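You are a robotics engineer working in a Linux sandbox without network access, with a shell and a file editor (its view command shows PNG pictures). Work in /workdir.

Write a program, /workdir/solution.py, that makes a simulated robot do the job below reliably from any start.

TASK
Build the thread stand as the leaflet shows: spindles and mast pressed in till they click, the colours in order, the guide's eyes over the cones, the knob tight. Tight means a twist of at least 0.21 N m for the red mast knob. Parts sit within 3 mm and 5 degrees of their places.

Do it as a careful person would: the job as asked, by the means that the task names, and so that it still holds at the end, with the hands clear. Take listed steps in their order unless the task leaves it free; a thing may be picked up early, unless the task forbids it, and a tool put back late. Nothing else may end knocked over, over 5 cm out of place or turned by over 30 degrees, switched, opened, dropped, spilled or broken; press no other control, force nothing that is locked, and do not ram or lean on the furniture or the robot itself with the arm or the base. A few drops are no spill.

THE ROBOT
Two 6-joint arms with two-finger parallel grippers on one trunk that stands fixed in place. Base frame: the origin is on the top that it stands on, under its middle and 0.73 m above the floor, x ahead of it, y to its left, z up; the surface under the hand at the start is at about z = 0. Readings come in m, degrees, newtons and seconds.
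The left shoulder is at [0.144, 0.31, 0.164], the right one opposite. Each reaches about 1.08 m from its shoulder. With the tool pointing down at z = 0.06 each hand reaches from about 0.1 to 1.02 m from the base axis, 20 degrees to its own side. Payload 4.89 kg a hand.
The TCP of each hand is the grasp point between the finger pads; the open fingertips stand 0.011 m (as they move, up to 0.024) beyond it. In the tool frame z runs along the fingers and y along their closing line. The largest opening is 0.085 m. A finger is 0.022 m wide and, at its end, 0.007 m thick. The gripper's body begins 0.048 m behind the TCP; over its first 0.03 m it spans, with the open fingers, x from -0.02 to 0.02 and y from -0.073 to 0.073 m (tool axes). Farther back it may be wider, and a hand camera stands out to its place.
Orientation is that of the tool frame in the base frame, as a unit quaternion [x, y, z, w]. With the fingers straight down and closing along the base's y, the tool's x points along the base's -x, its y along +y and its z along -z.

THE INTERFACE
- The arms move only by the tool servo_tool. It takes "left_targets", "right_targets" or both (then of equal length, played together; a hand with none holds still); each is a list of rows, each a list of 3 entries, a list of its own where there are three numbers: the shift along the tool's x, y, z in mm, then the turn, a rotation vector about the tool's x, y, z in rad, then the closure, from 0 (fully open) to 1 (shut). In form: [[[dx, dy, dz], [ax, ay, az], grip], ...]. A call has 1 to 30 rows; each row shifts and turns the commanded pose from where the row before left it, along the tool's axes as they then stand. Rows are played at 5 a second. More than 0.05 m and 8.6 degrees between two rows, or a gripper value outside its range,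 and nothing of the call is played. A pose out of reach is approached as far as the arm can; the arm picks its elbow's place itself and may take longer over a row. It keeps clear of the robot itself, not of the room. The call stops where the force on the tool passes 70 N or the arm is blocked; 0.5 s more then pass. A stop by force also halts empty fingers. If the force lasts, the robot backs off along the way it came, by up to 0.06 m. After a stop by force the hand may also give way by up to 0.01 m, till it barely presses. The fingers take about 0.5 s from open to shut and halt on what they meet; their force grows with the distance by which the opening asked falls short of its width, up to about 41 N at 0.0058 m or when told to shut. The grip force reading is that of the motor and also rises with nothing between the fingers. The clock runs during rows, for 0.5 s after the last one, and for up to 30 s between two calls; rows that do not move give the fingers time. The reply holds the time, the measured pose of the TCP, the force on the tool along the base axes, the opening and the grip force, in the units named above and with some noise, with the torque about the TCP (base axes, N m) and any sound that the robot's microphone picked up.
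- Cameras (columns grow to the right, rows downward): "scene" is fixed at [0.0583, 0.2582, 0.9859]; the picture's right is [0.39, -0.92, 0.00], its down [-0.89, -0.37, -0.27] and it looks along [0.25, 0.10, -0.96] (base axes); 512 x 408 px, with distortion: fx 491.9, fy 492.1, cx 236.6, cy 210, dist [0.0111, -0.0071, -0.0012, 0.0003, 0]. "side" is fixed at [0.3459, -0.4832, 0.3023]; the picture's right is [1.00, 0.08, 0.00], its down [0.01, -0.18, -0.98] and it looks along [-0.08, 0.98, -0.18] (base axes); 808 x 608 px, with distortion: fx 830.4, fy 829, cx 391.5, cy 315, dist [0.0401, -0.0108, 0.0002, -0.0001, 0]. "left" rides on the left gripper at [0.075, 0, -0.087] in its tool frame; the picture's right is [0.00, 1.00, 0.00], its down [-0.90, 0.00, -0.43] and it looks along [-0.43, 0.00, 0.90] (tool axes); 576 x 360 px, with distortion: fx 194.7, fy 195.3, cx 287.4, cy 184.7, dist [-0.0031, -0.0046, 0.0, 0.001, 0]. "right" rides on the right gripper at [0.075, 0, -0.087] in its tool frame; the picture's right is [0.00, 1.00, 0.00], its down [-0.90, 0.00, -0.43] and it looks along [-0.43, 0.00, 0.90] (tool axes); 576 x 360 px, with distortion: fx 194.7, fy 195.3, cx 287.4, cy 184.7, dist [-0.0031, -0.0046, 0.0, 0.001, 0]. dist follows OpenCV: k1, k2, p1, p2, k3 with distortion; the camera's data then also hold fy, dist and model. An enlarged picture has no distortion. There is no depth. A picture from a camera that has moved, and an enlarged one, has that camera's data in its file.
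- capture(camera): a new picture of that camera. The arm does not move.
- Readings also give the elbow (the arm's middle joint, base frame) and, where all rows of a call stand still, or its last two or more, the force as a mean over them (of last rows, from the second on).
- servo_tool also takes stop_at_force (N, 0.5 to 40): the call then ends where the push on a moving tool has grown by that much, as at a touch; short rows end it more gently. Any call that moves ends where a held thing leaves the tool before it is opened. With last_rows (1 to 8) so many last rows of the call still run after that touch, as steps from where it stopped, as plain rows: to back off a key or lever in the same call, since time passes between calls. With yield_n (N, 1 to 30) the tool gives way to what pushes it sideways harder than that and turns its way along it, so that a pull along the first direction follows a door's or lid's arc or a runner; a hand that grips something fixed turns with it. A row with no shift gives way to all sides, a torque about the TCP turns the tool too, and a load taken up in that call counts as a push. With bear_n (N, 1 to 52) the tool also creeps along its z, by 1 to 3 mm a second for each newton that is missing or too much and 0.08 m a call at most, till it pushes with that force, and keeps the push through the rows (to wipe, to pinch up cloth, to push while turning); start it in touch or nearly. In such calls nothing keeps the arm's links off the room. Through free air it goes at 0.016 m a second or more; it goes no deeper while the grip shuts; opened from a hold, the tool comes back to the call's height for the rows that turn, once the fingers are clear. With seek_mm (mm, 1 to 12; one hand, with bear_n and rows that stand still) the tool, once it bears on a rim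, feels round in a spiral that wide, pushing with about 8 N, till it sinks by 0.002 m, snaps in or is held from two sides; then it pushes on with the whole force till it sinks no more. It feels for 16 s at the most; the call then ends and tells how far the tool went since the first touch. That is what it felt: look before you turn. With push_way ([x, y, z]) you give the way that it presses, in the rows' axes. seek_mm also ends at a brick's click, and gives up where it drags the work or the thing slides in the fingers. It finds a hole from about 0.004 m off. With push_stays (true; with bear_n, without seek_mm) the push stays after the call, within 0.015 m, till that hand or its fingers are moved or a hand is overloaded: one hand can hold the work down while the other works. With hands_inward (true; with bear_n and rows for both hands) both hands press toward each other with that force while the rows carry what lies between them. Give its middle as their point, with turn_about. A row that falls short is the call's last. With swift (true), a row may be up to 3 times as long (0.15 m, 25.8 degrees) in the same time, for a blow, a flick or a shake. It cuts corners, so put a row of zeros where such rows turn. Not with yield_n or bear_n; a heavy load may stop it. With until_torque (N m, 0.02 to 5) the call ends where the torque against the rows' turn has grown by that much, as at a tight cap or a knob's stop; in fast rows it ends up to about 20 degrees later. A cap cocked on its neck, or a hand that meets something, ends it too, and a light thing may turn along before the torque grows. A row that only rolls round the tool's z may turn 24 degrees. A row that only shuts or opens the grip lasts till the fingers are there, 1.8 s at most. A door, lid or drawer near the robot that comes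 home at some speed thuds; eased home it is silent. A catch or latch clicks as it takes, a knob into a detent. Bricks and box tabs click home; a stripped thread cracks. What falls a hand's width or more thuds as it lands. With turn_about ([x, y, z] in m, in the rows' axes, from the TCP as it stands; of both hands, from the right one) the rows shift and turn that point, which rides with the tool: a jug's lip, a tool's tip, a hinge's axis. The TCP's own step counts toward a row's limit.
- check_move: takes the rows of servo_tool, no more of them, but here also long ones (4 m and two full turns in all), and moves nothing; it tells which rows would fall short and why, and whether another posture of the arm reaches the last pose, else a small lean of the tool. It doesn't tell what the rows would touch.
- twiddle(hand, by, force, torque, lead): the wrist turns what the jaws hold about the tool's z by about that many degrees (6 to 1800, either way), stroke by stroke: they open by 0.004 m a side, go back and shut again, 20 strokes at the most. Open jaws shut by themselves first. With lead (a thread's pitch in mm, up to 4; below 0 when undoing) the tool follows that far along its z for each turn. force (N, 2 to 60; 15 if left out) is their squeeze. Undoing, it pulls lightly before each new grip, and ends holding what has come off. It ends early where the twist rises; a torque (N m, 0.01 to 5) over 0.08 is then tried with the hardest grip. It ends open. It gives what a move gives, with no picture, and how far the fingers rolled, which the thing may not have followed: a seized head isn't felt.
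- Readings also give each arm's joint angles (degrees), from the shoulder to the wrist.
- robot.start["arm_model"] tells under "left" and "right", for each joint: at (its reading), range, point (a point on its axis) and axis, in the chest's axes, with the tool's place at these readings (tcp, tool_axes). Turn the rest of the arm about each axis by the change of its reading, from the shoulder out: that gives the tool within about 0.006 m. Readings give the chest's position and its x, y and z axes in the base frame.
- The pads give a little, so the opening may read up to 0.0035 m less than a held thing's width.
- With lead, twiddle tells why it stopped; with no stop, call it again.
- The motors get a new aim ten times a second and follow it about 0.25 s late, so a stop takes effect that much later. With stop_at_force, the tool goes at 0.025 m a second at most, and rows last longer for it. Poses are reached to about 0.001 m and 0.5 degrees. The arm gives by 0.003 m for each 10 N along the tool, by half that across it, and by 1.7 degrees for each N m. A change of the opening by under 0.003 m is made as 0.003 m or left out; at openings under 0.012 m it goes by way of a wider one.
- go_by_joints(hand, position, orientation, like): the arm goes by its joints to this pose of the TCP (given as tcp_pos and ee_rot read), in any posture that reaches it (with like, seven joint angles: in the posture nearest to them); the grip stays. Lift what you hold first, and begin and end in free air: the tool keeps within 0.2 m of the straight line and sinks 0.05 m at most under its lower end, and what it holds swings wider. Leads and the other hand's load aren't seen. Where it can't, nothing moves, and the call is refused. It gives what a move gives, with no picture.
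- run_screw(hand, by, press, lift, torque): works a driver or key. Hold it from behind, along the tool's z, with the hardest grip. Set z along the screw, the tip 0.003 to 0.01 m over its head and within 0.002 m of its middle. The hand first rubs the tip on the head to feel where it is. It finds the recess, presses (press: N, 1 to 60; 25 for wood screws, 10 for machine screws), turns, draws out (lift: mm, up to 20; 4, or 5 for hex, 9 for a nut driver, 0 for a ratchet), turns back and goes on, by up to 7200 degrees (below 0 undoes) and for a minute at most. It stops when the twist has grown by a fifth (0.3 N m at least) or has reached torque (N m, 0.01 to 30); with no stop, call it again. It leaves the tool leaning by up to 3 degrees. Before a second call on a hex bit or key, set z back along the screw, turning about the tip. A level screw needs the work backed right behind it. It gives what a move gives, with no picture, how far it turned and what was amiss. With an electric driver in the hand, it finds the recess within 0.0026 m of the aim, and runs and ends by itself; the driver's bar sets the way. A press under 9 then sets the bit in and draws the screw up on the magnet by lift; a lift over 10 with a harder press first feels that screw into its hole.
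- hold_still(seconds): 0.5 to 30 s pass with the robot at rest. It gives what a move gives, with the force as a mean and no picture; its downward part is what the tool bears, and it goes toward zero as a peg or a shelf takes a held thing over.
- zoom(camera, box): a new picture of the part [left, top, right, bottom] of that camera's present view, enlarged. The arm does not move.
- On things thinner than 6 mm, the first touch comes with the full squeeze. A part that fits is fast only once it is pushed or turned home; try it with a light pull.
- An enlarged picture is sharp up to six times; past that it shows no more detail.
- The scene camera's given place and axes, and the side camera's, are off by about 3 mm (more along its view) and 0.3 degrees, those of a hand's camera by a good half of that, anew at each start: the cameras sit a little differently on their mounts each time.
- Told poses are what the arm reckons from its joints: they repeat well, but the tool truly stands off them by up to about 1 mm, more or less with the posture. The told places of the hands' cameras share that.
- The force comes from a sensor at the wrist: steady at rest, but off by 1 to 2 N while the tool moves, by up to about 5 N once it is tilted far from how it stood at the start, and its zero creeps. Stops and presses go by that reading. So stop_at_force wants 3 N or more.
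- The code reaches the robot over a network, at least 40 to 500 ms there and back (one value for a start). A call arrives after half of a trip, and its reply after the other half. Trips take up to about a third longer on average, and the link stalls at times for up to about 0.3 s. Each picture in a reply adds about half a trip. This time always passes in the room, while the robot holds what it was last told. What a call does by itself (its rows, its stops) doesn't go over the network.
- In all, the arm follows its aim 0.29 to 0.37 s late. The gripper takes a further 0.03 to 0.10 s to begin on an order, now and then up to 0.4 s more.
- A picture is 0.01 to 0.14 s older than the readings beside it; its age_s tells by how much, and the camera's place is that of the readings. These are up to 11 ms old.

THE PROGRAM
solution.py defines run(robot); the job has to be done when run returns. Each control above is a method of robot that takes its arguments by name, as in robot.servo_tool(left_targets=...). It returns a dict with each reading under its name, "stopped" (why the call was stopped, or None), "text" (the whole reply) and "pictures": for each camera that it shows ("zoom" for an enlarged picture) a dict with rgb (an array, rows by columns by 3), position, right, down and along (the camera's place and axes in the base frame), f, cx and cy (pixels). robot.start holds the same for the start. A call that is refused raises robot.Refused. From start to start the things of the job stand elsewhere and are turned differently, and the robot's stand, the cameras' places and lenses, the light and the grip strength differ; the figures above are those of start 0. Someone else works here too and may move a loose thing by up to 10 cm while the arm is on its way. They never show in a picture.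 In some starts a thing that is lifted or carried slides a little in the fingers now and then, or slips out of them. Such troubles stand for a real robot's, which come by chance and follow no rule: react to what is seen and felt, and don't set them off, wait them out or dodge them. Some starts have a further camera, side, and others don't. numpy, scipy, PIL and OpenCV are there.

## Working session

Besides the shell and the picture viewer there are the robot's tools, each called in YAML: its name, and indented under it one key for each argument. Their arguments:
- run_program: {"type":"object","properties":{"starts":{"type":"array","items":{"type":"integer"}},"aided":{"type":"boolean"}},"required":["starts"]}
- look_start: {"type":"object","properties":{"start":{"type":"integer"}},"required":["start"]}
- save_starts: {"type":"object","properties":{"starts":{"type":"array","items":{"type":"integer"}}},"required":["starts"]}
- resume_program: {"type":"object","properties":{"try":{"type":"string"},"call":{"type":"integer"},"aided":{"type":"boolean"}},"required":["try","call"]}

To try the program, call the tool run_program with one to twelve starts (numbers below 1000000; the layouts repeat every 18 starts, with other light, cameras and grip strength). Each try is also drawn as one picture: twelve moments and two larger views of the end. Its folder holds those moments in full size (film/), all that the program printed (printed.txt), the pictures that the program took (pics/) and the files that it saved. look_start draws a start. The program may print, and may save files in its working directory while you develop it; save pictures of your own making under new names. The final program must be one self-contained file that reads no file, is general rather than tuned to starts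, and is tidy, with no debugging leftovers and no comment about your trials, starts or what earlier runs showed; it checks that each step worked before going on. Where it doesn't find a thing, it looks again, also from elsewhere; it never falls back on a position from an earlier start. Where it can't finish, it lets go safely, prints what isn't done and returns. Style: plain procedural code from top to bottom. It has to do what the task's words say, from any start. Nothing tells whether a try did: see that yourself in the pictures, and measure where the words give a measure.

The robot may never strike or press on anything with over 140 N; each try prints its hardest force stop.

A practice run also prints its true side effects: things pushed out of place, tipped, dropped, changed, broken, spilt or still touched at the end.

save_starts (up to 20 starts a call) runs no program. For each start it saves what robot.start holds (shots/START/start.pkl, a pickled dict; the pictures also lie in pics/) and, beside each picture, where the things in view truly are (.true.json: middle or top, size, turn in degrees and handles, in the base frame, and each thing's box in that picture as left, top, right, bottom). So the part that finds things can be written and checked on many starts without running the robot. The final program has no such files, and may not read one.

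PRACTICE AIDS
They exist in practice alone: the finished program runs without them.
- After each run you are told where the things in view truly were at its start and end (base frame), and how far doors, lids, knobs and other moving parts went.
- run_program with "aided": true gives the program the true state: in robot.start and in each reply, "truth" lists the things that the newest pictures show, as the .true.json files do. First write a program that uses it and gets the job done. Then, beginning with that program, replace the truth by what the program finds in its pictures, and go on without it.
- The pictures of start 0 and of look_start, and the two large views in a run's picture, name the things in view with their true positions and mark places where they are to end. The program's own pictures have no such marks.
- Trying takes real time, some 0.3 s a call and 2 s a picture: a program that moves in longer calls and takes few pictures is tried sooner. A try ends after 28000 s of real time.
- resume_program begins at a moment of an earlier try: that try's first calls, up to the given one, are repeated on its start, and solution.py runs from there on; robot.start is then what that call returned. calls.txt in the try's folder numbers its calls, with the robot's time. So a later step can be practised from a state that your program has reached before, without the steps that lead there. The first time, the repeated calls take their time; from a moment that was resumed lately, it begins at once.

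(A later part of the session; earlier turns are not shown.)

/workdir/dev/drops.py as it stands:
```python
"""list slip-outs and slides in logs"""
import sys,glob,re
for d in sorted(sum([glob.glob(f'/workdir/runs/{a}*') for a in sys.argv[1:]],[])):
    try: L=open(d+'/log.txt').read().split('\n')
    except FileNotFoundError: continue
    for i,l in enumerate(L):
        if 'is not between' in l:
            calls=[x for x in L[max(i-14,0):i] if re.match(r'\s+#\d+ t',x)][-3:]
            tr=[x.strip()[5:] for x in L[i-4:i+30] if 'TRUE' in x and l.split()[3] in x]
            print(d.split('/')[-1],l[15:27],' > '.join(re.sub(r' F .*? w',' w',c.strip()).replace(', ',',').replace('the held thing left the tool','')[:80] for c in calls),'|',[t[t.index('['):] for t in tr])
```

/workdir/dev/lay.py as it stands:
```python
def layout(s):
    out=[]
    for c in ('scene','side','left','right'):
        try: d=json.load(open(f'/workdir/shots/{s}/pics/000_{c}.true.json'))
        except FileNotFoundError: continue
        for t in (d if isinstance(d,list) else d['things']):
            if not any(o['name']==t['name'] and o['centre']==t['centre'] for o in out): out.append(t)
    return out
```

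```bash
cd /workdir && sed -n 494,700p runs/028_start57/log.txt | cut -c1-260
```

```text
== step knob
  way knob left tilt 15 [True, True, True, True]
    #305 t466 l n12  [419.7, 589.5, 151.2] F [0.3, -0.1, 0.3] w48.5 
  around rack 0.75 1.00 0.7
  around knob 0.93 1.00 0.8
  locate #307 knob a0.92 s1.00 (407.5,624.3,0.3) y16.8 l0.0 d[0.3, -0.2, 0.3, 0.0, 0.0, 10.0]
    #308 t468 l n5  [413.3, 611.2, 66.7] F [0.5, -0.2, 0.7] w48.5 
  locate #309 knob a0.90 s1.00 (407.5,624.0,0.4) y15.8 l0.0 d[0.0, -0.4, 0.2, 0.0, 0.0, -1.1]
    #310 t470 l n1  [413.1, 611.1, 66.7] F [0.5, -0.2, 0.6] w48.5 
      TRUE white thread guide [0.265, 0.354, 0.228] 75.0 3
    #311 t472 l n8 {'stop_at_force': 5} [410.0, 620.1, 30.7] F [0.2, 0.1, 0.8] w48.5 ['the left upper arm leant on something, up to 14 N']
      TRUE black cone holder [0.277, 0.28, 0.052] -164.0 0
      TRUE steel spindle [0.277, 0.28, 0.061] 180.0 0
    #312 t473 l n3  [414.8, 608.5, 77.5] F [0.0, -0.1, 0.0] w48.5 ['the left upper arm leant on something, up to 13 N']
!! trouble the fingers met something on the way to the knob
== step knob
  way knob left tilt 15 [True, True, True, True]
    #314 t482 l n28  [426.0, 592.2, 151.8] F [0.8, -0.1, 0.4] w48.5 
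  around rack 0.99 0.94 0.2
  around knob 0.99 1.00 0.6
  locate #316 knob a0.84 s1.00 (407.7,624.5,0.7) y15.7 l0.0 d[0.1, 0.5, 0.3, -0.0, 0.0, -0.0]
    #317 t484 l n5  [415.1, 612.3, 66.9] F [0.4, 0.1, 0.8] w48.5 
  locate #318 knob a0.91 s1.00 (407.3,624.6,0.9) y18.7 l0.0 d[-0.3, 0.1, 0.2, 0.0, -0.0, 3.0]
    #319 t486 l n1  [415.1, 612.3, 67.0] F [0.5, 0.0, 1.0] w48.5 
      TRUE thread stand base [0.27, 0.353, 0.022] 74.0 1
      TRUE black cone holder [0.294, 0.347, 0.052] 113.0 1
      TRUE pink thread cone [0.276, 0.281, 0.092] -45.0 1
      TRUE square mast [0.234, 0.364, 0.131] -106.0 1
    #320 t488 l n8 {'stop_at_force': 5} [409.7, 620.7, 31.3] F [0.5, 0.1, 0.7] w48.5 ['the left upper arm leant on something, up to 14 N']
      TRUE cream thread cone [0.294, 0.346, 0.092] -106.0 0
      TRUE white thread guide [0.261, 0.357, 0.224] 74.0 3
      TRUE steel spindle [0.274, 0.281, 0.061] 179.0 0
    #321 t490 l n3  [416.2, 610.0, 78.9] F [-0.1, -0.1, 0.4] w48.5 ['the left upper arm leant on something, up to 12 N']
    #322 t491 l n1  [416.1, 610.3, 77.7] F [0.3, 0.2, 0.2] w48.5 
!! trouble the fingers met something on the way to the knob
== step knob
  way knob left tilt 30 [True, True, True, True]
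    #324 t500 l n30  [541.6, 554.0, 238.1] F [0.3, 0.3, 0.1] w48.5 
    #325 t502 l n10  [422.3, 602.2, 63.3] F [1.2, 0.1, 0.7] w48.5 
  around rack 0.96 0.97 0.3
  around knob 0.95 1.00 1.4
  locate #327 knob a0.79 s1.00 (408.0,623.7,0.8) y16.7 l0.0 d[0.6, -1.0, -0.2, 0.0, -0.0, -2.0]
    #328 t504 l n1  [423.0, 601.5, 63.7] F [1.0, 0.3, 0.5] w48.5 
    #329 t507 l n8 {'stop_at_force': 5} [411.6, 617.6, 30.0] F [1.6, 0.0, 0.4] w48.5 
    #330 t508 l n1  [411.7, 617.5, 30.1] F [1.5, 0.1, 0.2] w48.5 
    #331 t510 l n1  [412.1, 617.3, 30.2] F [1.0, 0.2, -0.1] w30.8 
      TRUE red mast knob [0.407, 0.625, 0.05] 83.0 0
    #332 t511 l n4  [412.3, 617.3, 69.8] F [1.1, 0.2, -0.7] w30.8 
  grip #333 knob a0.76 s0.96 (408.1,623.6,40.5) y16.7 l0.1 d[-0.1, 0.1, 0.1, 0.0, 0.0, 0.0]
  slid #333 knob a0.85 s0.96 (409.2,622.1,41.4) y16.7 l1.8 d[1.0, -1.5, 1.0, -1.4, -1.0, 0.0]
      HELD knob true-believed [-1.0, 1.0, -0.0] tilt true 0 believed 0.1
      TRUE red mast knob [0.414, 0.286, 0.044] 82.0 0
    #335 t517 l n17  [418.9, 278.5, 64.4] F [0.9, 0.4, 0.5] w30.8 
  around base 0.86 0.16 3.5
  grip #337 knob a0.76 s0.97 (414.7,285.1,35.0) y15.9 l0.2 d[-0.2, 0.2, 0.0, 0.2, 0.1, 0.0]
  slid #337 knob a0.81 s0.99 (413.4,287.3,33.9) y15.9 l2.3 d[-1.5, 2.4, -1.1, 2.0, 1.3, 0.0]
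      HELD knob true-believed [-1.0, 1.0, -1.0] tilt true 0 believed 0.2
      TRUE red mast knob [0.414, 0.286, 0.012] 83.0 1
    #338 t520 l n2  [419.3, 278.7, 32.5] F [1.3, 0.3, 0.0] w30.8 
    #339 t521 l n4 {'stop_at_force': 4} [419.4, 278.8, 30.3] F [1.2, 0.3, 0.7] w30.8 ['stopped in row 4 (left hand): FORCE']
  lowered to 0.8
    #340 t522 l n1  [419.4, 278.8, 30.2] F [1.0, 0.6, 0.4] w47.6 
    #341 t524 l n3  [431.9, 258.7, 72.2] F [1.4, 0.3, -0.2] w47.6 
  locate #342 knob a0.81 s1.00 (415.2,285.4,0.6) y15.3 l0.2 d[0.2, 0.4, 0.6, -0.1, -0.1, -0.7]
    #343 t531 l n30  [158.0, 121.6, 626.7] F [0.2, -0.4, -0.1] w47.6 
    #344 t533 l n2  [139.0, 129.7, 640.6] F [-0.2, -0.4, -0.1] w47.6 
  way knob right tilt 0 [True, True, True, True]
    #346 t538 r n21  [274.0, 352.3, 282.2] F [0.4, -0.1, 0.3] w85.2 
  locate #347 base a0.43 s1.00 (270.9,352.6,0.2) y74.5 l0.1 d[-2.4, 2.1, 0.2, -0.0, 0.1, -1.5]
    #349 t544 r n18  [271.7, 352.0, 280.8] F [0.3, 0.3, 0.0] w85.2 
  locate #350 base a0.66 s1.00 (271.3,352.9,-0.9) y73.8 l0.4 d[0.4, 0.3, -0.9, -0.2, -0.3, -0.7]
    #352 t551 r n30  [271.8, 352.0, 279.0] F [0.0, 0.8, 0.4] w85.2 
  locate #353 base a0.77 s1.00 (270.2,353.0,0.3) y73.5 l0.1 d[-1.1, 0.1, 0.3, 0.0, 0.0, -0.3]
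mount right 3 [-0.44  1.11  0.3  -0.04 -0.03  0.03]
  way knob right tilt 0 [True, True, True, True]
    #356 t556 r n11  [415.1, 283.9, 154.3] F [-0.1, 0.4, 0.2] w47.9 
  around base 0.86 0.26 0.6
  around knob 0.93 1.00 0.3
  locate #358 knob a0.91 s1.00 (414.6,285.4,0.8) y12.7 l0.2 d[-0.6, -0.0, 0.2, 0.1, -0.0, -2.6]
    #359 t559 r n5  [413.9, 285.6, 66.6] F [-0.1, 0.2, -0.2] w47.9 
  locate #360 knob a0.87 s1.00 (414.9,285.5,0.8) y16.9 l0.2 d[0.2, 0.1, -0.1, -0.1, 0.0, 4.2]
    #361 t561 r n1  [414.9, 286.2, 66.5] F [0.0, 0.4, 0.5] w47.9 
    #362 t563 r n8 {'stop_at_force': 5} [415.7, 285.4, 27.8] F [0.2, 0.6, 1.0] w47.9 
    #363 t564 r n1  [415.4, 285.5, 28.1] F [0.3, 0.5, 0.8] w47.9 
    #364 t566 r n1  [414.6, 285.7, 28.0] F [0.3, 0.0, 0.2] w28.7 
      TRUE red mast knob [0.415, 0.286, 0.05] 82.0 0
    #365 t568 r n4  [414.6, 285.7, 68.4] F [0.0, 0.5, -0.4] w28.7 
  grip #366 knob a0.85 s0.80 (414.9,286.0,40.3) y16.9 l0.4 d[0.1, 0.5, -0.9, 0.4, 0.1, -0.0]
  slid #366 knob a0.86 s0.80 (414.7,286.8,39.5) y16.9 l1.9 d[-0.1, 1.3, -1.6, 1.9, 0.5, 0.0]
      HELD knob true-believed [0.0, 0.0, -0.0] tilt true 0 believed 0.4
      TRUE red mast knob [0.342, 0.019, 0.018] 32.0 83
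    #368 t571 r n13  [414.5, 286.9, 245.2] F [0.2, 0.1, -0.1] w0.0 ['heard: thud', 'stopped in row 7 (right hand): the held thing left the tool']
!! trouble the knob is not between the fingers
      TRUE red mast knob [0.305, 0.013, 0.018] -162.0 136
      TRUE red mast knob [0.305, 0.023, 0.01] -178.0 179
  place knob 0.39 (304.4,24.6,-0.0) y-0.5 l0.0
  place knob 0.0 (745.0,212.5,0.0) y0.0 l0.0
  locate #371 knob a0.00 s0.00 (745.0,212.5,0.0) y0.0 l0.0 d[0.0, 0.0, 0.0, 0.0, 0.0, 0.0]
    #372 t574 r n4  [414.7, 287.4, 239.9] F [0.3, 0.4, 0.1] w28.7 
  place knob 0.37 (304.6,23.7,-0.0) y-1.7 l0.0
  place knob 0.0 (757.5,215.0,0.0) y0.0 l0.0
  locate #375 knob a0.00 s0.00 (757.5,215.0,0.0) y0.0 l0.0 d[0.0, 0.0, 0.0, 0.0, 0.0, 0.0]
    #376 t580 r n14  [414.7, 287.5, 239.9] F [-0.2, 0.0, 0.3] w28.7 
  place knob 0.23 (304.9,26.0,-0.0) y-5.1 l0.0
  locate #379 knob a0.87 s1.00 (305.4,27.3,0.1) y-20.3 l0.0 d[0.5, 1.4, 0.1, -0.0, 0.0, -15.2]
== step knob
  way knob right tilt 0 [True, True, True, True]
    #381 t585 r n15  [305.3, 27.4, 154.5] F [0.0, 0.4, 0.3] w47.9 
  around drum 0.81 0.59 1.3
  around roll 0.88 0.80 0.8
  around knob 0.87 1.00 2.3
  locate #383 knob a0.95 s1.00 (305.2,24.6,0.2) y-22.3 l0.0 d[-0.2, -2.7, 0.0, -0.0, -0.0, -1.9]
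    #384 t588 r n5  [305.1, 25.1, 65.3] F [-0.2, -0.1, 0.3] w47.9 
  locate #385 knob a0.93 s1.00 (305.0,25.2,-0.3) y-17.7 l0.0 d[-0.2, 0.6, -0.5, -0.0, 0.0, 4.5]
    #386 t591 r n8 {'stop_at_force': 5} [305.6, 25.9, 27.3] F [-0.1, 0.2, 0.0] w47.9 
    #387 t592 r n1  [305.6, 25.9, 27.2] F [-0.3, 0.2, -0.2] w47.9 
    #388 t593 r n1  [305.6, 25.9, 27.4] F [0.3, 0.3, 0.1] w30.8 
      TRUE red mast knob [0.305, 0.023, 0.05] -178.0 179
    #389 t595 r n5  [305.5, 25.4, 66.9] F [0.0, 0.2, -0.4] w30.8 
  grip #390 knob a0.77 s0.95 (305.4,23.9,37.4) y-17.7 l0.7 d[-0.0, -0.8, -1.7, -0.7, 0.1, -0.0]
  slid #390 knob a0.87 s0.96 (305.2,22.4,36.1) y-17.6 l2.3 d[-0.2, -2.3, -3.1, -2.3, 0.2, -0.0]
      HELD knob true-believed [-0.0, -1.0, 3.0] tilt true 179 believed 0.7
      TRUE red mast knob [0.233, 0.363, 0.291] -146.0 179
    #392 t600 r n16  [232.5, 365.3, 308.4] F [0.0, 0.1, -0.2] w30.8 
  around base 0.67 0.80 1.7
  grip #394 knob a0.71 s0.95 (232.5,364.8,279.2) y13.4 l1.1 d[0.1, -0.2, -1.4, 0.1, 0.0, -0.0]
  slid #394 knob a0.88 s0.96 (233.4,362.8,277.0) y13.4 l0.9 d[1.0, -2.2, -3.6, -1.5, -0.7, 0.0]
  accept [1, -2, -4, -2, -1, 0]
      HELD knob true-believed [-0.0, 0.0, 4.0] tilt true 179 believed 0.9
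  locate #395 base a0.70 s0.80 (270.1,353.6,0.3) y73.4 l0.1 d[-0.4, 0.4, 0.3, 0.0, 0.1, -0.0]
      TRUE red mast knob [0.206, 0.35, 0.292] -146.0 179
    #396 t603 r n2  [205.5, 352.0, 309.3] F [0.3, 0.6, 0.5] w30.8 
  tip #397 base a0.80 s0.97 (270.3,353.2,0.4) y73.4 l0.1 d[0.2, -0.4, 0.1, -0.0, 0.0, 0.0]
    #398 t605 r n2  [232.1, 366.4, 310.6] F [-0.1, 0.2, 0.1] w30.8 
      TRUE red mast knob [0.233, 0.365, 0.265] -146.0 179
    #399 t606 r n2  [231.9, 366.6, 282.4] F [0.4, 0.1, -0.2] w30.8 
  grip #400 knob a0.87 s0.97 (232.9,364.4,250.7) y13.2 l0.3 d[0.0, -0.0, -0.3, -0.1, -0.1, -0.0]
  slid #400 knob a0.87 s0.97 (232.9,364.4,250.5) y13.2 l0.3 d[0.1, -0.1, -0.4, -0.1, -0.1, -0.0]
      HELD knob true-believed [0.0, 1.0, 4.0] tilt true 179 believed 0.3
      TRUE red mast knob [0.233, 0.364, 0.261] -146.0 178
    #401 t608 r n1  [232.0, 366.2, 278.9] F [-0.4, 0.4, 0.4] w30.8 
      TRUE red mast knob [0.233, 0.365, 0.254] -146.0 178
    #402 t610 r n6 {'stop_at_force': 4} [232.0, 366.5, 271.6] F [0.2, 0.4, 0.8] w30.8 ['stopped in row 6 (right hand): FORCE']
  lowered to -0.5
      TRUE red mast knob [0.234, 0.489, 0.014] -44.0 90
    #403 t641 r n0 {'by': 1800, 'force': 15, 'torque': 0.28, 'lead': 1.0} [232.1, 365.8, 268.9] F [-0.2, -0.1, 0.6] w0.0 ['heard: thud, thud', 'fingers rolled: 200.0', 'strokes: 2', 'stopped: the grip shut on nothing']
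    #404 t642 r n1  [232.1, 365.8, 268.8] F [-0.5, 0.0, 0.5] w48.5 
    #405 t644 r n3  [232.3, 365.1, 317.1] F [0.3, 0.4, -0.4] w48.5 
  locate #406 base a0.67 s1.00 (271.0,352.8,-1.5) y73.4 l0.3 d[0.7, -0.4, -1.5, -0.3, -0.2, -0.0]
  locate #407 knob a0.29 s1.00 (232.0,366.3,232.6) y57.7 l0.6 d[-0.4, 1.2, 0.3, -0.2, -0.2, -15.7]
!! trouble the knob is not down on the guide
  locate #409 base a0.70 s1.00 (270.9,352.7,-1.4) y73.4 l0.4 d[-0.0, -0.1, -1.4, -0.3, -0.2, -0.1]
  locate #410 knob a0.30 s1.00 (232.3,365.3,238.1) y58.0 l0.7 d[-0.1, 0.0, -0.3, -0.3, -0.2, -15.4]
  locate #411 base a0.71 s1.00 (270.9,352.8,-1.4) y73.4 l0.3 d[-0.1, 0.1, -1.4, -0.3, -0.2, 0.0]
  locate #412 knob a0.29 s1.00 (232.4,367.3,233.0) y58.6 l0.8 d[-0.1, 2.0, 0.6, -0.4, -0.2, -14.8]
    #414 t649 r n4  [232.1, 365.4, 290.4] F [0.0, 0.6, 0.2] w48.5 
  locate #416 base a0.72 s0.97 (270.8,353.0,-1.4) y73.3 l0.4 d[-0.0, 0.1, -1.4, -0.3, -0.2, -0.1]
  locate #417 knob a0.27 s1.00 (231.5,364.4,238.1) y57.9 l0.2 d[-0.9, -1.2, -0.3, 0.2, -0.0, -15.3]
  locate #418 base a0.72 s0.97 (270.9,353.0,-1.4) y73.3 l0.3 d[0.1, 0.0, -1.4, -0.3, -0.2, -0.0]
  locate #419 knob a0.26 s1.00 (232.5,366.2,232.8) y88.5 l0.5 d[0.0, 0.6, 0.4, -0.2, 0.4, 15.3]
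    #421 t656 r n14  [232.2, 365.4, 290.6] F [0.3, 0.7, 0.3] w48.5 
  locate #423 base a0.74 s1.00 (270.9,353.1,-0.0) y73.6 l0.3 d[-0.0, 0.1, -0.0, -0.2, -0.2, 0.3]
  locate #424 knob a0.35 s1.00 (233.7,363.5,239.3) y58.3 l0.3 d[1.5, -1.5, -0.4, 0.1, -0.0, -15.3]
  locate #425 base a0.74 s1.00 (270.9,353.1,-0.0) y73.6 l0.3 d[-0.0, 0.1, -0.0, -0.2, -0.2, 0.0]
  locate #426 knob a0.35 s1.00 (232.6,363.6,233.9) y58.5 l0.4 d[0.3, -1.5, 0.1, -0.1, -0.1, -15.1]
    #428 t664 r n26  [231.7, 365.7, 290.8] F [0.1, 0.0, 0.5] w48.5 
  locate #430 base a0.72 s0.88 (270.2,353.2,0.4) y73.5 l0.1 d[-0.7, 0.0, 0.4, -0.1, 0.0, -0.1]
  locate #431 knob a0.33 s1.00 (230.9,364.6,240.1) y57.0 l0.5 d[-1.6, -0.0, -0.3, -0.1, -0.5, -16.5]
  locate #432 base a0.72 s0.88 (270.1,353.1,0.4) y73.5 l0.1 d[-0.0, -0.0, 0.4, -0.1, 0.0, 0.0]
  locate #433 knob a0.35 s1.00 (232.9,364.6,234.9) y58.2 l0.3 d[0.4, -0.1, 0.5, -0.2, 0.0, -15.3]
  place knob 0.18 (233.5,487.8,0.0) y1.2 l0.0
  locate #435 knob a0.36 s1.00 (234.5,487.7,0.0) y-13.6 l0.0 d[1.0, -0.1, 0.0, -0.0, -0.0, -14.8]
  place knob 0.03 (448.8,-91.2,-0.0) y0.2 l0.0
    #436 t677 r n11  [358.8, 417.6, 185.0] F [-0.2, 0.4, 0.9] w48.5 
    #438 t680 r n10  [281.9, 408.5, 270.8] F [0.7, 0.1, 0.0] w48.5 
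  fallen knob 0.61 [235.0, 491.0, 12.0] l27 -> 0.57 [234.0, 489.0, 16.0] l90
== step knob
!! trouble there is no way to move the knob
== step knob
!! trouble there is no way to move the knob
== step knob
!! trouble there is no way to move the knob
    #440 t687 l n5  [164.8, 32.1, 640.2] F [0.3, -0.3, 0.3] w47.6 
    #441 t689 r n4  [293.9, 387.8, 336.2] F [-0.2, 0.2, -0.1] w48.5 
```

View /workdir/runs/028_start57/film.png

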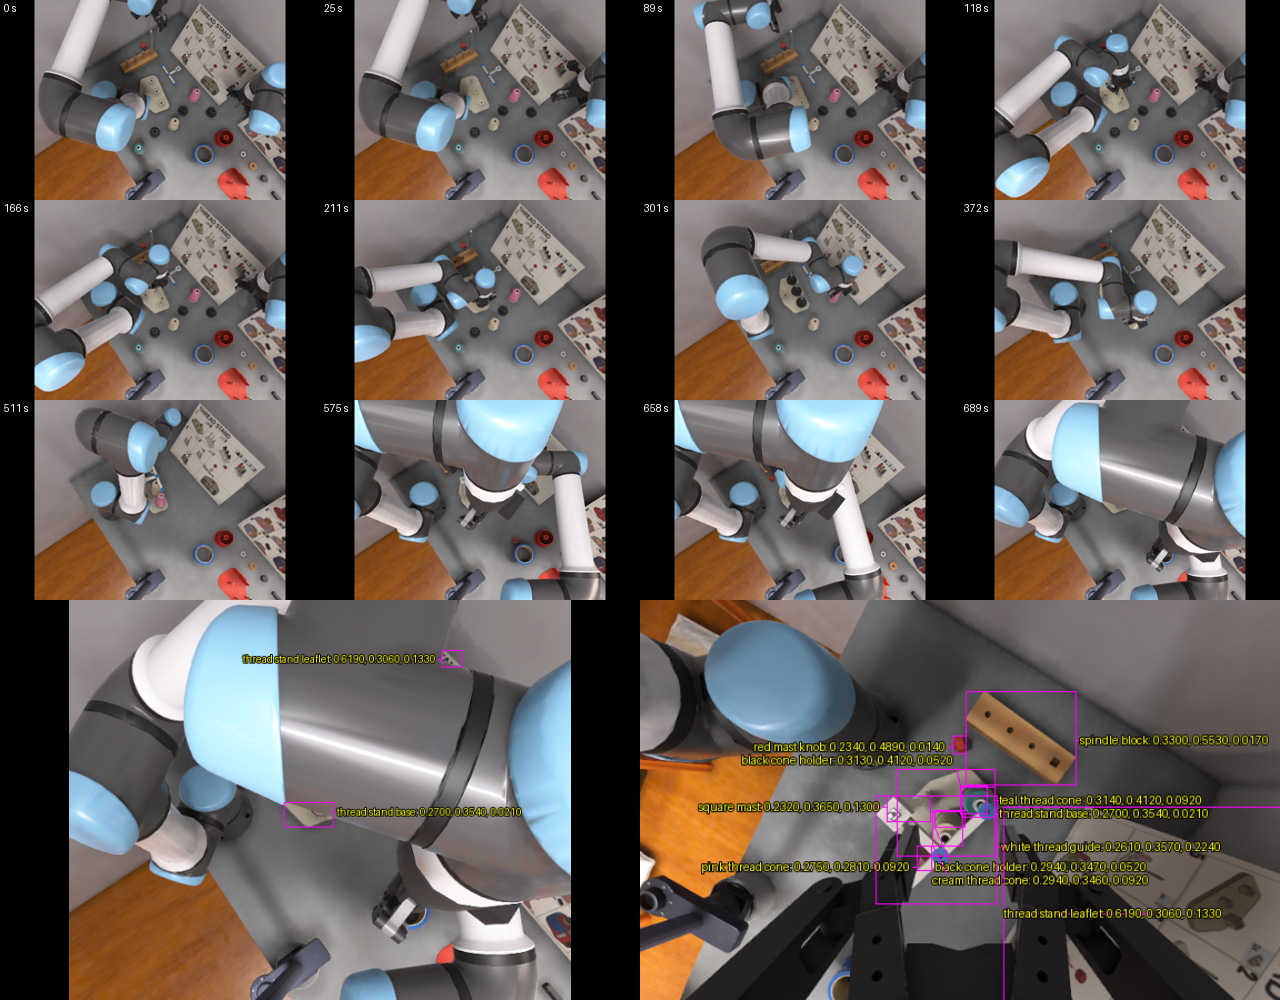

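```bash
cd /workdir && python dev/drops.py 019 024 028 | cut -c1-220; python dev/sn.py 028_start57 358 360 383 385 390 435; grep -n "TRUE white thread guide\|== step [gk]\|twist\|twiddle\|'by'" runs/028_start69/log.txt | cut -c1-200 | tail -22
```

```text
019_start2 guide is not #299 t424 r n1  [470.1,251.6,26.7] w43.3 > #300 t426 r n1  [470.1,251.6,26.9] w24.8 > #301 t428 r n5  [469.9,251.3,66.5] w0.0 ['stopped in row 5 (right hand): '] | ['[0.443, 0.246, 0.049] -81.0 0'
019_start3 cream cone i #234 t319 l n1  [260.9,150.9,88.5] w42.4 ['head pan,tilt: [44.4,60.2]'] > #235 t321 l n5  [260.7,151.0,128.2] w42.4 ['head pan,tilt: [44.4,60.2]'] > #238 t324 l n14  [297.4,257.8,272.2] w0.0 ['hea
019_start3 cream cone i #250 t335 l n1  [287.1,187.3,88.4] w43.3 ['head pan,tilt: [44.4,60.2]'] > #251 t336 l n5  [286.7,187.4,128.1] w43.3 ['head pan,tilt: [44.4,60.2]'] > #254 t338 l n12  [286.4,187.6,228.9] w0.0 ['hea
024_start12 spindle 1 is #86 t160 r n1  [207.3,439.5,94.3] w27.6 > #87 t161 r n1  [207.3,439.5,94.4] w10.1 > #88 t163 r n5  [207.0,439.6,134.0] w0.0 ['stopped in row 5 (right hand): '] | ['[0.203, 0.442, 0.095] -92.0 0',
024_start4 teal cone is #184 t278 l n1  [89.8,127.0,90.2] w43.2 > #185 t279 l n5  [90.1,127.0,130.9] w43.2 > #188 t283 l n13  [247.4,135.4,230.4] w0.0 ['heard: thud','stopped in row 11 (lef | ['[0.194, 0.09, 0.054] -136.
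028_start56 knob is not  #325 t532 l n1  [473.2,497.4,30.7] w28.8 > #326 t534 l n5  [472.7,497.0,71.0] w28.8 > #329 t538 l n30  [385.4,497.6,332.0] w0.0 ['heard: thud','stopped in row 10 (lef | ['[0.418, 0.44, 0.015] 170
028_start56 knob is not  #368 t596 r n1  [416.0,106.9,27.7] w30.8 > #369 t598 r n5  [416.6,107.4,67.8] w30.8 > #372 t602 r n11  [395.7,167.4,248.4] w0.0 ['heard: thud','stopped in row 8 (righ | ['[0.399, 0.044, 0.015] 12
028_start57 knob is not  #364 t566 r n1  [414.6,285.7,28.0] w28.7 > #365 t568 r n4  [414.6,285.7,68.4] w28.7 > #368 t571 r n13  [414.5,286.9,245.2] w0.0 ['heard: thud','stopped in row 7 (righ | ['[0.342, 0.019, 0.018] 32
028_start69 guide is not #336 t574 r n5  [436.4,242.6,69.7] w24.9 > #338 t577 l n5  [270.6,56.8,639.6] w27.6 > #340 t580 r n30  [427.5,243.9,175.2] w0.0 ['stopped in row 5 (right hand): '] | ['[0.436, 0.242, 0.009] -96.0
028_start71 teal cone is #190 t303 l n1  [369.2,-19.5,87.5] w43.2 > #191 t305 l n4  [369.8,-19.9,127.9] w43.2 > #194 t308 l n11  [350.1,36.4,237.6] w0.0 ['heard: thud','stopped in row 7 (left  | ['[0.383, -0.026, 0.054] 
510:== step guide
522:      TRUE white thread guide [0.401, 0.245, 0.049] -95.0 0
528:      TRUE white thread guide [0.436, 0.242, 0.009] -96.0 0
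537:== step guide
550:      TRUE white thread guide [0.436, 0.242, 0.048] -96.0 0
556:      TRUE white thread guide [0.214, 0.211, 0.261] 97.0 4
558:      TRUE white thread guide [0.132, 0.192, 0.285] 148.0 4
565:      TRUE white thread guide [0.158, 0.176, 0.283] 148.0 6
569:      TRUE white thread guide [0.131, 0.19, 0.257] 148.0 3
574:      TRUE white thread guide [0.131, 0.191, 0.254] 148.0 1
576:      TRUE white thread guide [0.132, 0.191, 0.24] 148.0 1
579:      TRUE white thread guide [0.132, 0.19, 0.237] 148.0 1
582:      TRUE white thread guide [0.132, 0.19, 0.225] 148.0 1
589:== step knob
664:    #431 t778 r n0 {'by': 1800, 'force': 15, 'torque': 0.28, 'lead': 1.0} [117.6, 164.9, 258.6] F [0.7, 0.5, -2.3] w42.8 ['fingers rolled: 1170.0', 'strokes: 7']
665:    #432 t839 r n0 {'by': 1800, 'force': 15, 'torque': 0.28, 'lead': 1.0} [117.0, 163.8, 258.9] F [-0.2, -0.4, -2.3] w43.1 ['fingers rolled: 721.0', 'strokes: 6']
667:    #433 t875 r n0 {'by': 1800, 'force': 15, 'torque': 0.28, 'lead': 1.0} [117.2, 164.7, 259.1] F [-0.6, 0.2, -2.0] w45.6 ['fingers rolled: 280.0', 'strokes: 4', 'stopped: the twist at the wrist r
671:  twist [0.04, -0.01, -0.33] stopped in row 3 (right hand): the torque grew by the amount asked; the commanded pose is now the measured one
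```

View /workdir/v/a.png

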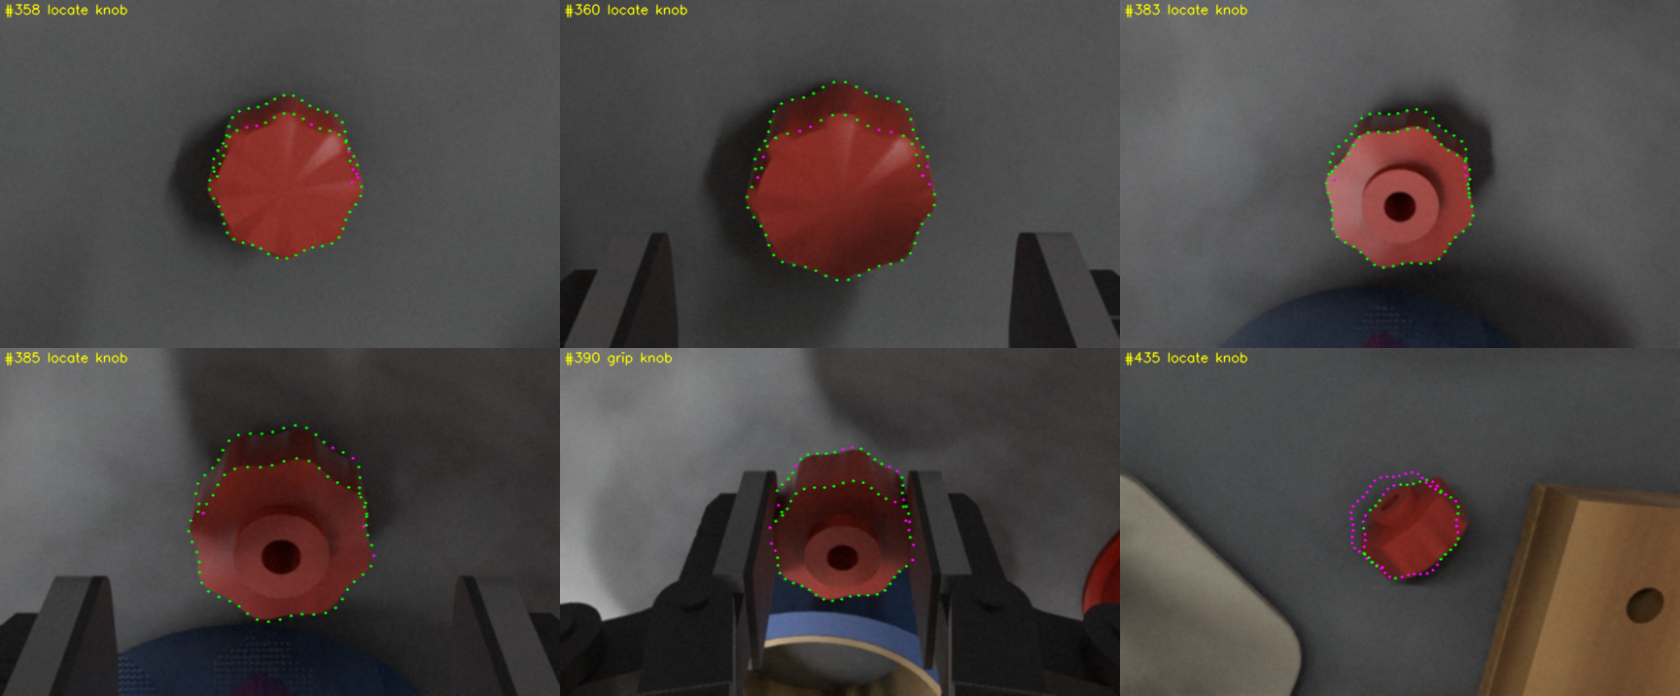

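```bash
cd /workdir && awk '/#372 /,0' runs/028_start56/log.txt | grep -v "around\|slid #\|grip #" | cut -c1-170 | head -60; cat dev/off.py | head -60; cat dev/ly.py
```

```text
    #372 t602 r n11  [395.7, 167.4, 248.4] F [-0.2, -1.2, -2.2] w0.0 ['heard: thud', 'stopped in row 8 (right hand): the held thing left the tool']
!! trouble the knob is not between the fingers
      TRUE red mast knob [0.399, 0.025, 0.013] 110.0 35
  locate #374 base a0.72 s1.00 (301.7,243.4,-0.9) y-89.4 l0.1 d[0.7, -0.0, -0.9, 0.1, 0.0, -0.0]
  locate #375 knob a0.19 s0.83 (341.7,242.6,238.7) y-104.7 l0.3 d[0.4, -0.7, -0.3, 0.1, 0.2, -15.3]
  locate #376 base a0.72 s1.00 (301.8,243.4,-0.9) y-89.4 l0.1 d[0.1, 0.1, -0.9, 0.1, 0.0, -0.0]
  locate #377 knob a0.24 s1.00 (342.4,243.0,233.0) y-105.2 l0.1 d[1.0, -0.3, -0.1, -0.2, 0.0, -15.7]
  place knob 0.32 (399.4,22.3,0.0) y-2.7 l0.0
  locate #379 knob a0.46 s1.00 (399.6,21.3,0.1) y-17.2 l0.0 d[0.1, -1.1, 0.1, 0.0, 0.0, -14.5]
    #380 t608 r n4  [395.7, 167.6, 240.0] F [-0.3, -0.4, -1.3] w30.8 
  place knob 0.3 (399.5,22.4,0.0) y-4.6 l0.0
  locate #383 knob a0.42 s1.00 (399.1,22.1,-0.0) y-19.8 l0.0 d[-0.5, -0.4, -0.0, 0.0, -0.0, -15.2]
    #384 t614 r n14  [395.5, 167.7, 239.9] F [-0.2, -0.7, -1.1] w30.8 
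  locate #386 base a0.71 s0.65 (301.4,243.0,0.5) y-88.4 l0.1 d[-0.4, -0.4, 0.5, -0.0, -0.1, 1.1]
  locate #387 knob a0.25 s1.00 (342.0,243.2,240.1) y-104.3 l0.2 d[1.5, -1.2, -0.4, -0.0, 0.2, -15.9]
  locate #388 base a0.71 s0.64 (301.1,243.0,0.6) y-88.2 l0.0 d[-0.3, -0.0, 0.6, -0.0, -0.0, 0.2]
  locate #389 knob a0.30 s1.00 (342.1,244.7,235.0) y-72.4 l0.2 d[1.7, 0.4, 0.4, 0.0, 0.3, 15.8]
  place knob 0.29 (399.1,22.8,-0.0) y-3.0 l0.0
  locate #391 knob a0.43 s1.00 (399.7,23.5,-0.0) y-2.6 l0.0 d[0.6, 0.6, -0.0, -0.0, 0.0, 0.5]
    #392 t622 r n14  [395.4, 167.8, 239.6] F [-0.5, -0.8, -1.1] w30.8 
  locate #394 base a0.72 s0.81 (301.8,243.3,-0.1) y-89.1 l0.1 d[0.7, 0.3, -0.1, 0.0, 0.1, -0.9]
  locate #395 knob a0.31 s0.69 (341.4,245.7,240.2) y-104.6 l0.4 d[-0.3, 1.8, 0.3, -0.5, -0.2, -15.5]
  locate #396 base a0.73 s0.81 (301.4,243.3,-0.5) y-89.0 l0.3 d[-0.4, 0.0, -0.5, 0.0, 0.3, 0.0]
  locate #397 knob a0.26 s0.78 (340.9,245.6,233.6) y-74.1 l0.3 d[-0.9, 1.7, 0.3, -0.3, -0.1, 15.0]
  place knob 0.29 (399.2,22.9,-0.0) y-1.0 l0.0
    #399 t634 r n7  [399.9, 21.3, 189.3] F [0.7, 0.8, -1.8] w30.8 
    #401 t639 r n14  [400.3, 22.1, 188.9] F [0.7, 0.1, -1.0] w30.8 
    #403 t643 r n14  [399.0, 22.3, 189.5] F [0.4, -1.0, -1.6] w30.8 
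  fallen knob 0.88 [399.0, 21.0, 17.0] l146 -> 0.79 [400.0, 24.0, 13.0] l35
== step knob
  way knob right tilt 0 [True, True, True, True]
    #406 t654 r n23  [391.2, -62.8, 137.9] F [-0.8, 0.5, -1.8] w48.1 
  locate #408 knob a0.89 s1.00 (400.8,29.3,5.4) y-95.8 l35.1 d[0.5, -0.6, 0.2, -0.0, -0.0, 0.4]
    #409 t657 r n5  [396.2, -8.1, 58.2] F [-0.5, -0.1, -1.3] w48.1 
  locate #410 knob a0.83 s1.00 (400.6,29.6,5.6) y-95.8 l35.1 d[-0.2, 0.3, 0.2, -0.0, -0.0, 0.0]
    #411 t658 r n1  [396.8, -7.8, 59.1] F [-0.7, 0.2, -1.3] w48.1 
    #412 t661 r n8 {'stop_at_force': 5} [399.2, 12.6, 28.0] F [-0.5, 0.2, -0.3] w48.1 
    #413 t662 r n1  [398.6, 14.4, 28.1] F [-0.8, -0.3, -0.3] w48.1 
    #414 t664 r n1  [398.6, 14.4, 28.1] F [-0.6, -0.1, -0.6] w28.8 
      TRUE red mast knob [0.399, 0.024, 0.052] 111.0 35
    #415 t666 r n5  [398.4, 14.5, 67.9] F [-1.1, -0.1, -2.2] w28.8 
      HELD knob true-believed [-1.0, 1.0, -1.0] tilt true 35 believed 34.6
      TRUE red mast knob [0.342, 0.244, 0.286] 158.0 1
    #418 t672 r n14  [342.1, 244.0, 305.3] F [0.6, -0.7, -1.8] w28.8 
      HELD knob true-believed [-0.0, 0.0, -1.0] tilt true 1 believed 0.4
  locate #421 base a0.69 s1.00 (302.4,242.8,-0.3) y-89.5 l0.2 d[1.0, -0.6, -0.3, -0.1, -0.1, -0.5]
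      TRUE red mast knob [0.364, 0.266, 0.29] 158.0 1
    #422 t675 r n2  [363.8, 266.0, 305.4] F [0.0, -0.7, -2.0] w28.3 
  tip #423 base a0.91 s0.97 (302.6,242.3,-0.3) y-89.5 l0.2 d[0.2, -0.4, 0.0, 0.0, -0.0, -0.0]
      TRUE red mast knob [0.342, 0.243, 0.29] 158.0 1
    #424 t677 r n2  [341.4, 243.7, 305.7] F [0.0, -0.8, -2.0] w28.3 
      TRUE red mast knob [0.341, 0.243, 0.262] 158.0 1
    #425 t678 r n2  [341.2, 243.6, 277.6] F [0.8, -0.1, -0.4] w28.3 
      HELD knob true-believed [-1.0, 0.0, -0.0] tilt true 1 believed 0.3
      TRUE red mast knob [0.341, 0.244, 0.257] 158.0 1
    #427 t680 r n1  [340.6, 244.5, 272.3] F [-0.1, -0.7, -1.3] w28.3 
      TRUE red mast knob [0.341, 0.244, 0.25] 158.0 0
    #428 t682 r n6 {'stop_at_force': 4} [340.7, 244.7, 265.6] F [0.2, 1.1, -0.6] w28.3 ['stopped in row 5 (right hand): FORCE']
  lowered to 0.2
      TRUE red mast knob [0.341, 0.244, 0.247] -73.0 0
exec(open('/workdir/dev/tools.py').read()); exec(open('/workdir/dev/lay.py').read())
KIND={'thread stand base':'base','black cone holder':'holder','steel spindle':'spindle','square mast':'mast','white thread guide':'guide','red mast knob':'knob','spindle block':'rack','pink thread cone':'cone','cream thread cone':'cone','teal thread cone':'cone'}
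def log(*a): pass
def snap(*a): pass
def log_fallen(*a): pass
def log_held(*a): pass
def log_call(*a): pass
def dev_begin(*a): pass
def truth_things(truth):
    out={};n={}
    for t in truth:
        k=KIND.get(t['name']);c=t['centre']
        if not k: continue
        T=P(c[0],c[1],c[2]-t['size'][2]/2,t['yaw'])
        if k=='guide': T=T@pose((0,.0295,0))
        if k in('rack',): T=T@P(0,0,0,90)
        name=t['name'].split()[0]+' cone' if k=='cone' else k
        if k in('holder','spindle'):
            if any(distance(T,o['T'])<.004 for nn,o in out.items() if k in nn): continue
            n[k]=n.get(k,0)+1; name=f'{k} {n[k]}'
        out[name]=dict(T=T,on='rack' if k in('spindle','mast') else None,lost=False)
    return out
def setup(s):
    st=pickle.load(open(f'/workdir/shots/{s}/start.pkl','rb')); THINGS.clear(); ROOM['cameras'].clear(); STATE['held'].clear(); STATE['calibrated'].clear()
    STATE.update(reading=dict(st),busy='left'); read_arm_model(st); read_cameras(st)
    for h in HANDS: STATE['opening'][h]=.085
    tru=layout(s); THINGS.update(truth_things(tru))
    if 'rack' not in THINGS: note('rack2',THINGS['mast']['T']@P(0,0,-.01,90)@P(-RACK_X[3]*MM,0,0)); THINGS['rack']=THINGS.pop('rack2')
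    drum=[t for t in tru if t['name']=='red drum'][0]['centre']; ROOM['wall']=drum[1]+.75-.003; ROOM['back']=drum[0]+.312
    L=[t for t in tru if 'leaflet' in t['name']]
    note('leaflet 1',(P(*L[0]['centre'][:2],0,L[0]['yaw']) if L else P(.62,drum[1]+.4,0,-90))@P(0,-.0965,0))
    note('leaflet 2',P(.5,drum[1]-.2,0,-90)); note('drum',P(*drum[:2],0)); note('roll',P(drum[0]-.135,drum[1],0))
    return st
DATA={s%18:f for f in glob.glob('/workdir/runs/01[23]_start*/log.pkl') for s in [int(f.split('start')[1].split('/')[0])]}
def survey_views(l,names=HANDS):
    return [revive(v) for v in pickle.load(open(DATA[l],'rb')) if v['name'] in names]
# offline: share of random lying poses that can be brought directly
exec(open('/workdir/dev/fake.py').read())
rng=np.random.default_rng(int(sys.argv[2]) if len(sys.argv)>2 else 0); name=sys.argv[1].replace('_',' ')
def lay_down(name):
    s=shape_of(name); c=corners_of(s); lean=dict(cone=93.9,holder=112).get(kind_of(name),90)
    for _ in range(500):
        a,b=THINGS[name]['T'][:3,3],THINGS['base']['T'][:3,3]; p=a+(b-a)*rng.uniform(0,1)**2+rng.normal(size=3)*.05
        for z in (0,.0161,.0341):
            T=pose(p*[1,1,0]+Z*z)@spin(rng.uniform(0,360))@lying_pose(name)
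            if has_place(name,T,0.0) and (z==0 or block_gaps(p*[1,1,0]+Z*(z-.003),blocks_around(name))<0): return T
res=[]
for l in range(int(sys.argv[3]) if len(sys.argv)>3 else 0,18,int(sys.argv[4]) if len(sys.argv)>4 else 1):
    st=setup(l); r=Fake(st); STATE.update(robot=r,calibrated=set(HANDS),mishaps=[]); STATE['aim'].clear(); survey(st); OUT.clear(); t0=time.time()
    steps=list_steps(); i=[name in s[0] for s in steps].index(True)
    T=None
    for names,seat in steps[:i]:
        n=[n for n in names if THINGS[n]['on']!='base'][0]; THINGS[n]=dict(T=seat_pose(seat),on='base',lost=False)
    T=lay_down(name)
    if T is None: continue
    note(name,T)
    pk=next(ways_to_carry(name,T,dict(on=None,T=T,depth=0)),None) is not None
    try: bring(name,steps[i][1]); ok='ok'
    except Trouble as t: ok=str(t)
    res.append(ok=='ok'); _print(l,np.round(apply(T,middle_of(shape_of(name)))[:3],2),'P' if pk else '-',ok[:22],' '.join(OUT),f'{time.time()-t0:.0f}s',flush=True)
_print(name,sum(res),len(res))
```

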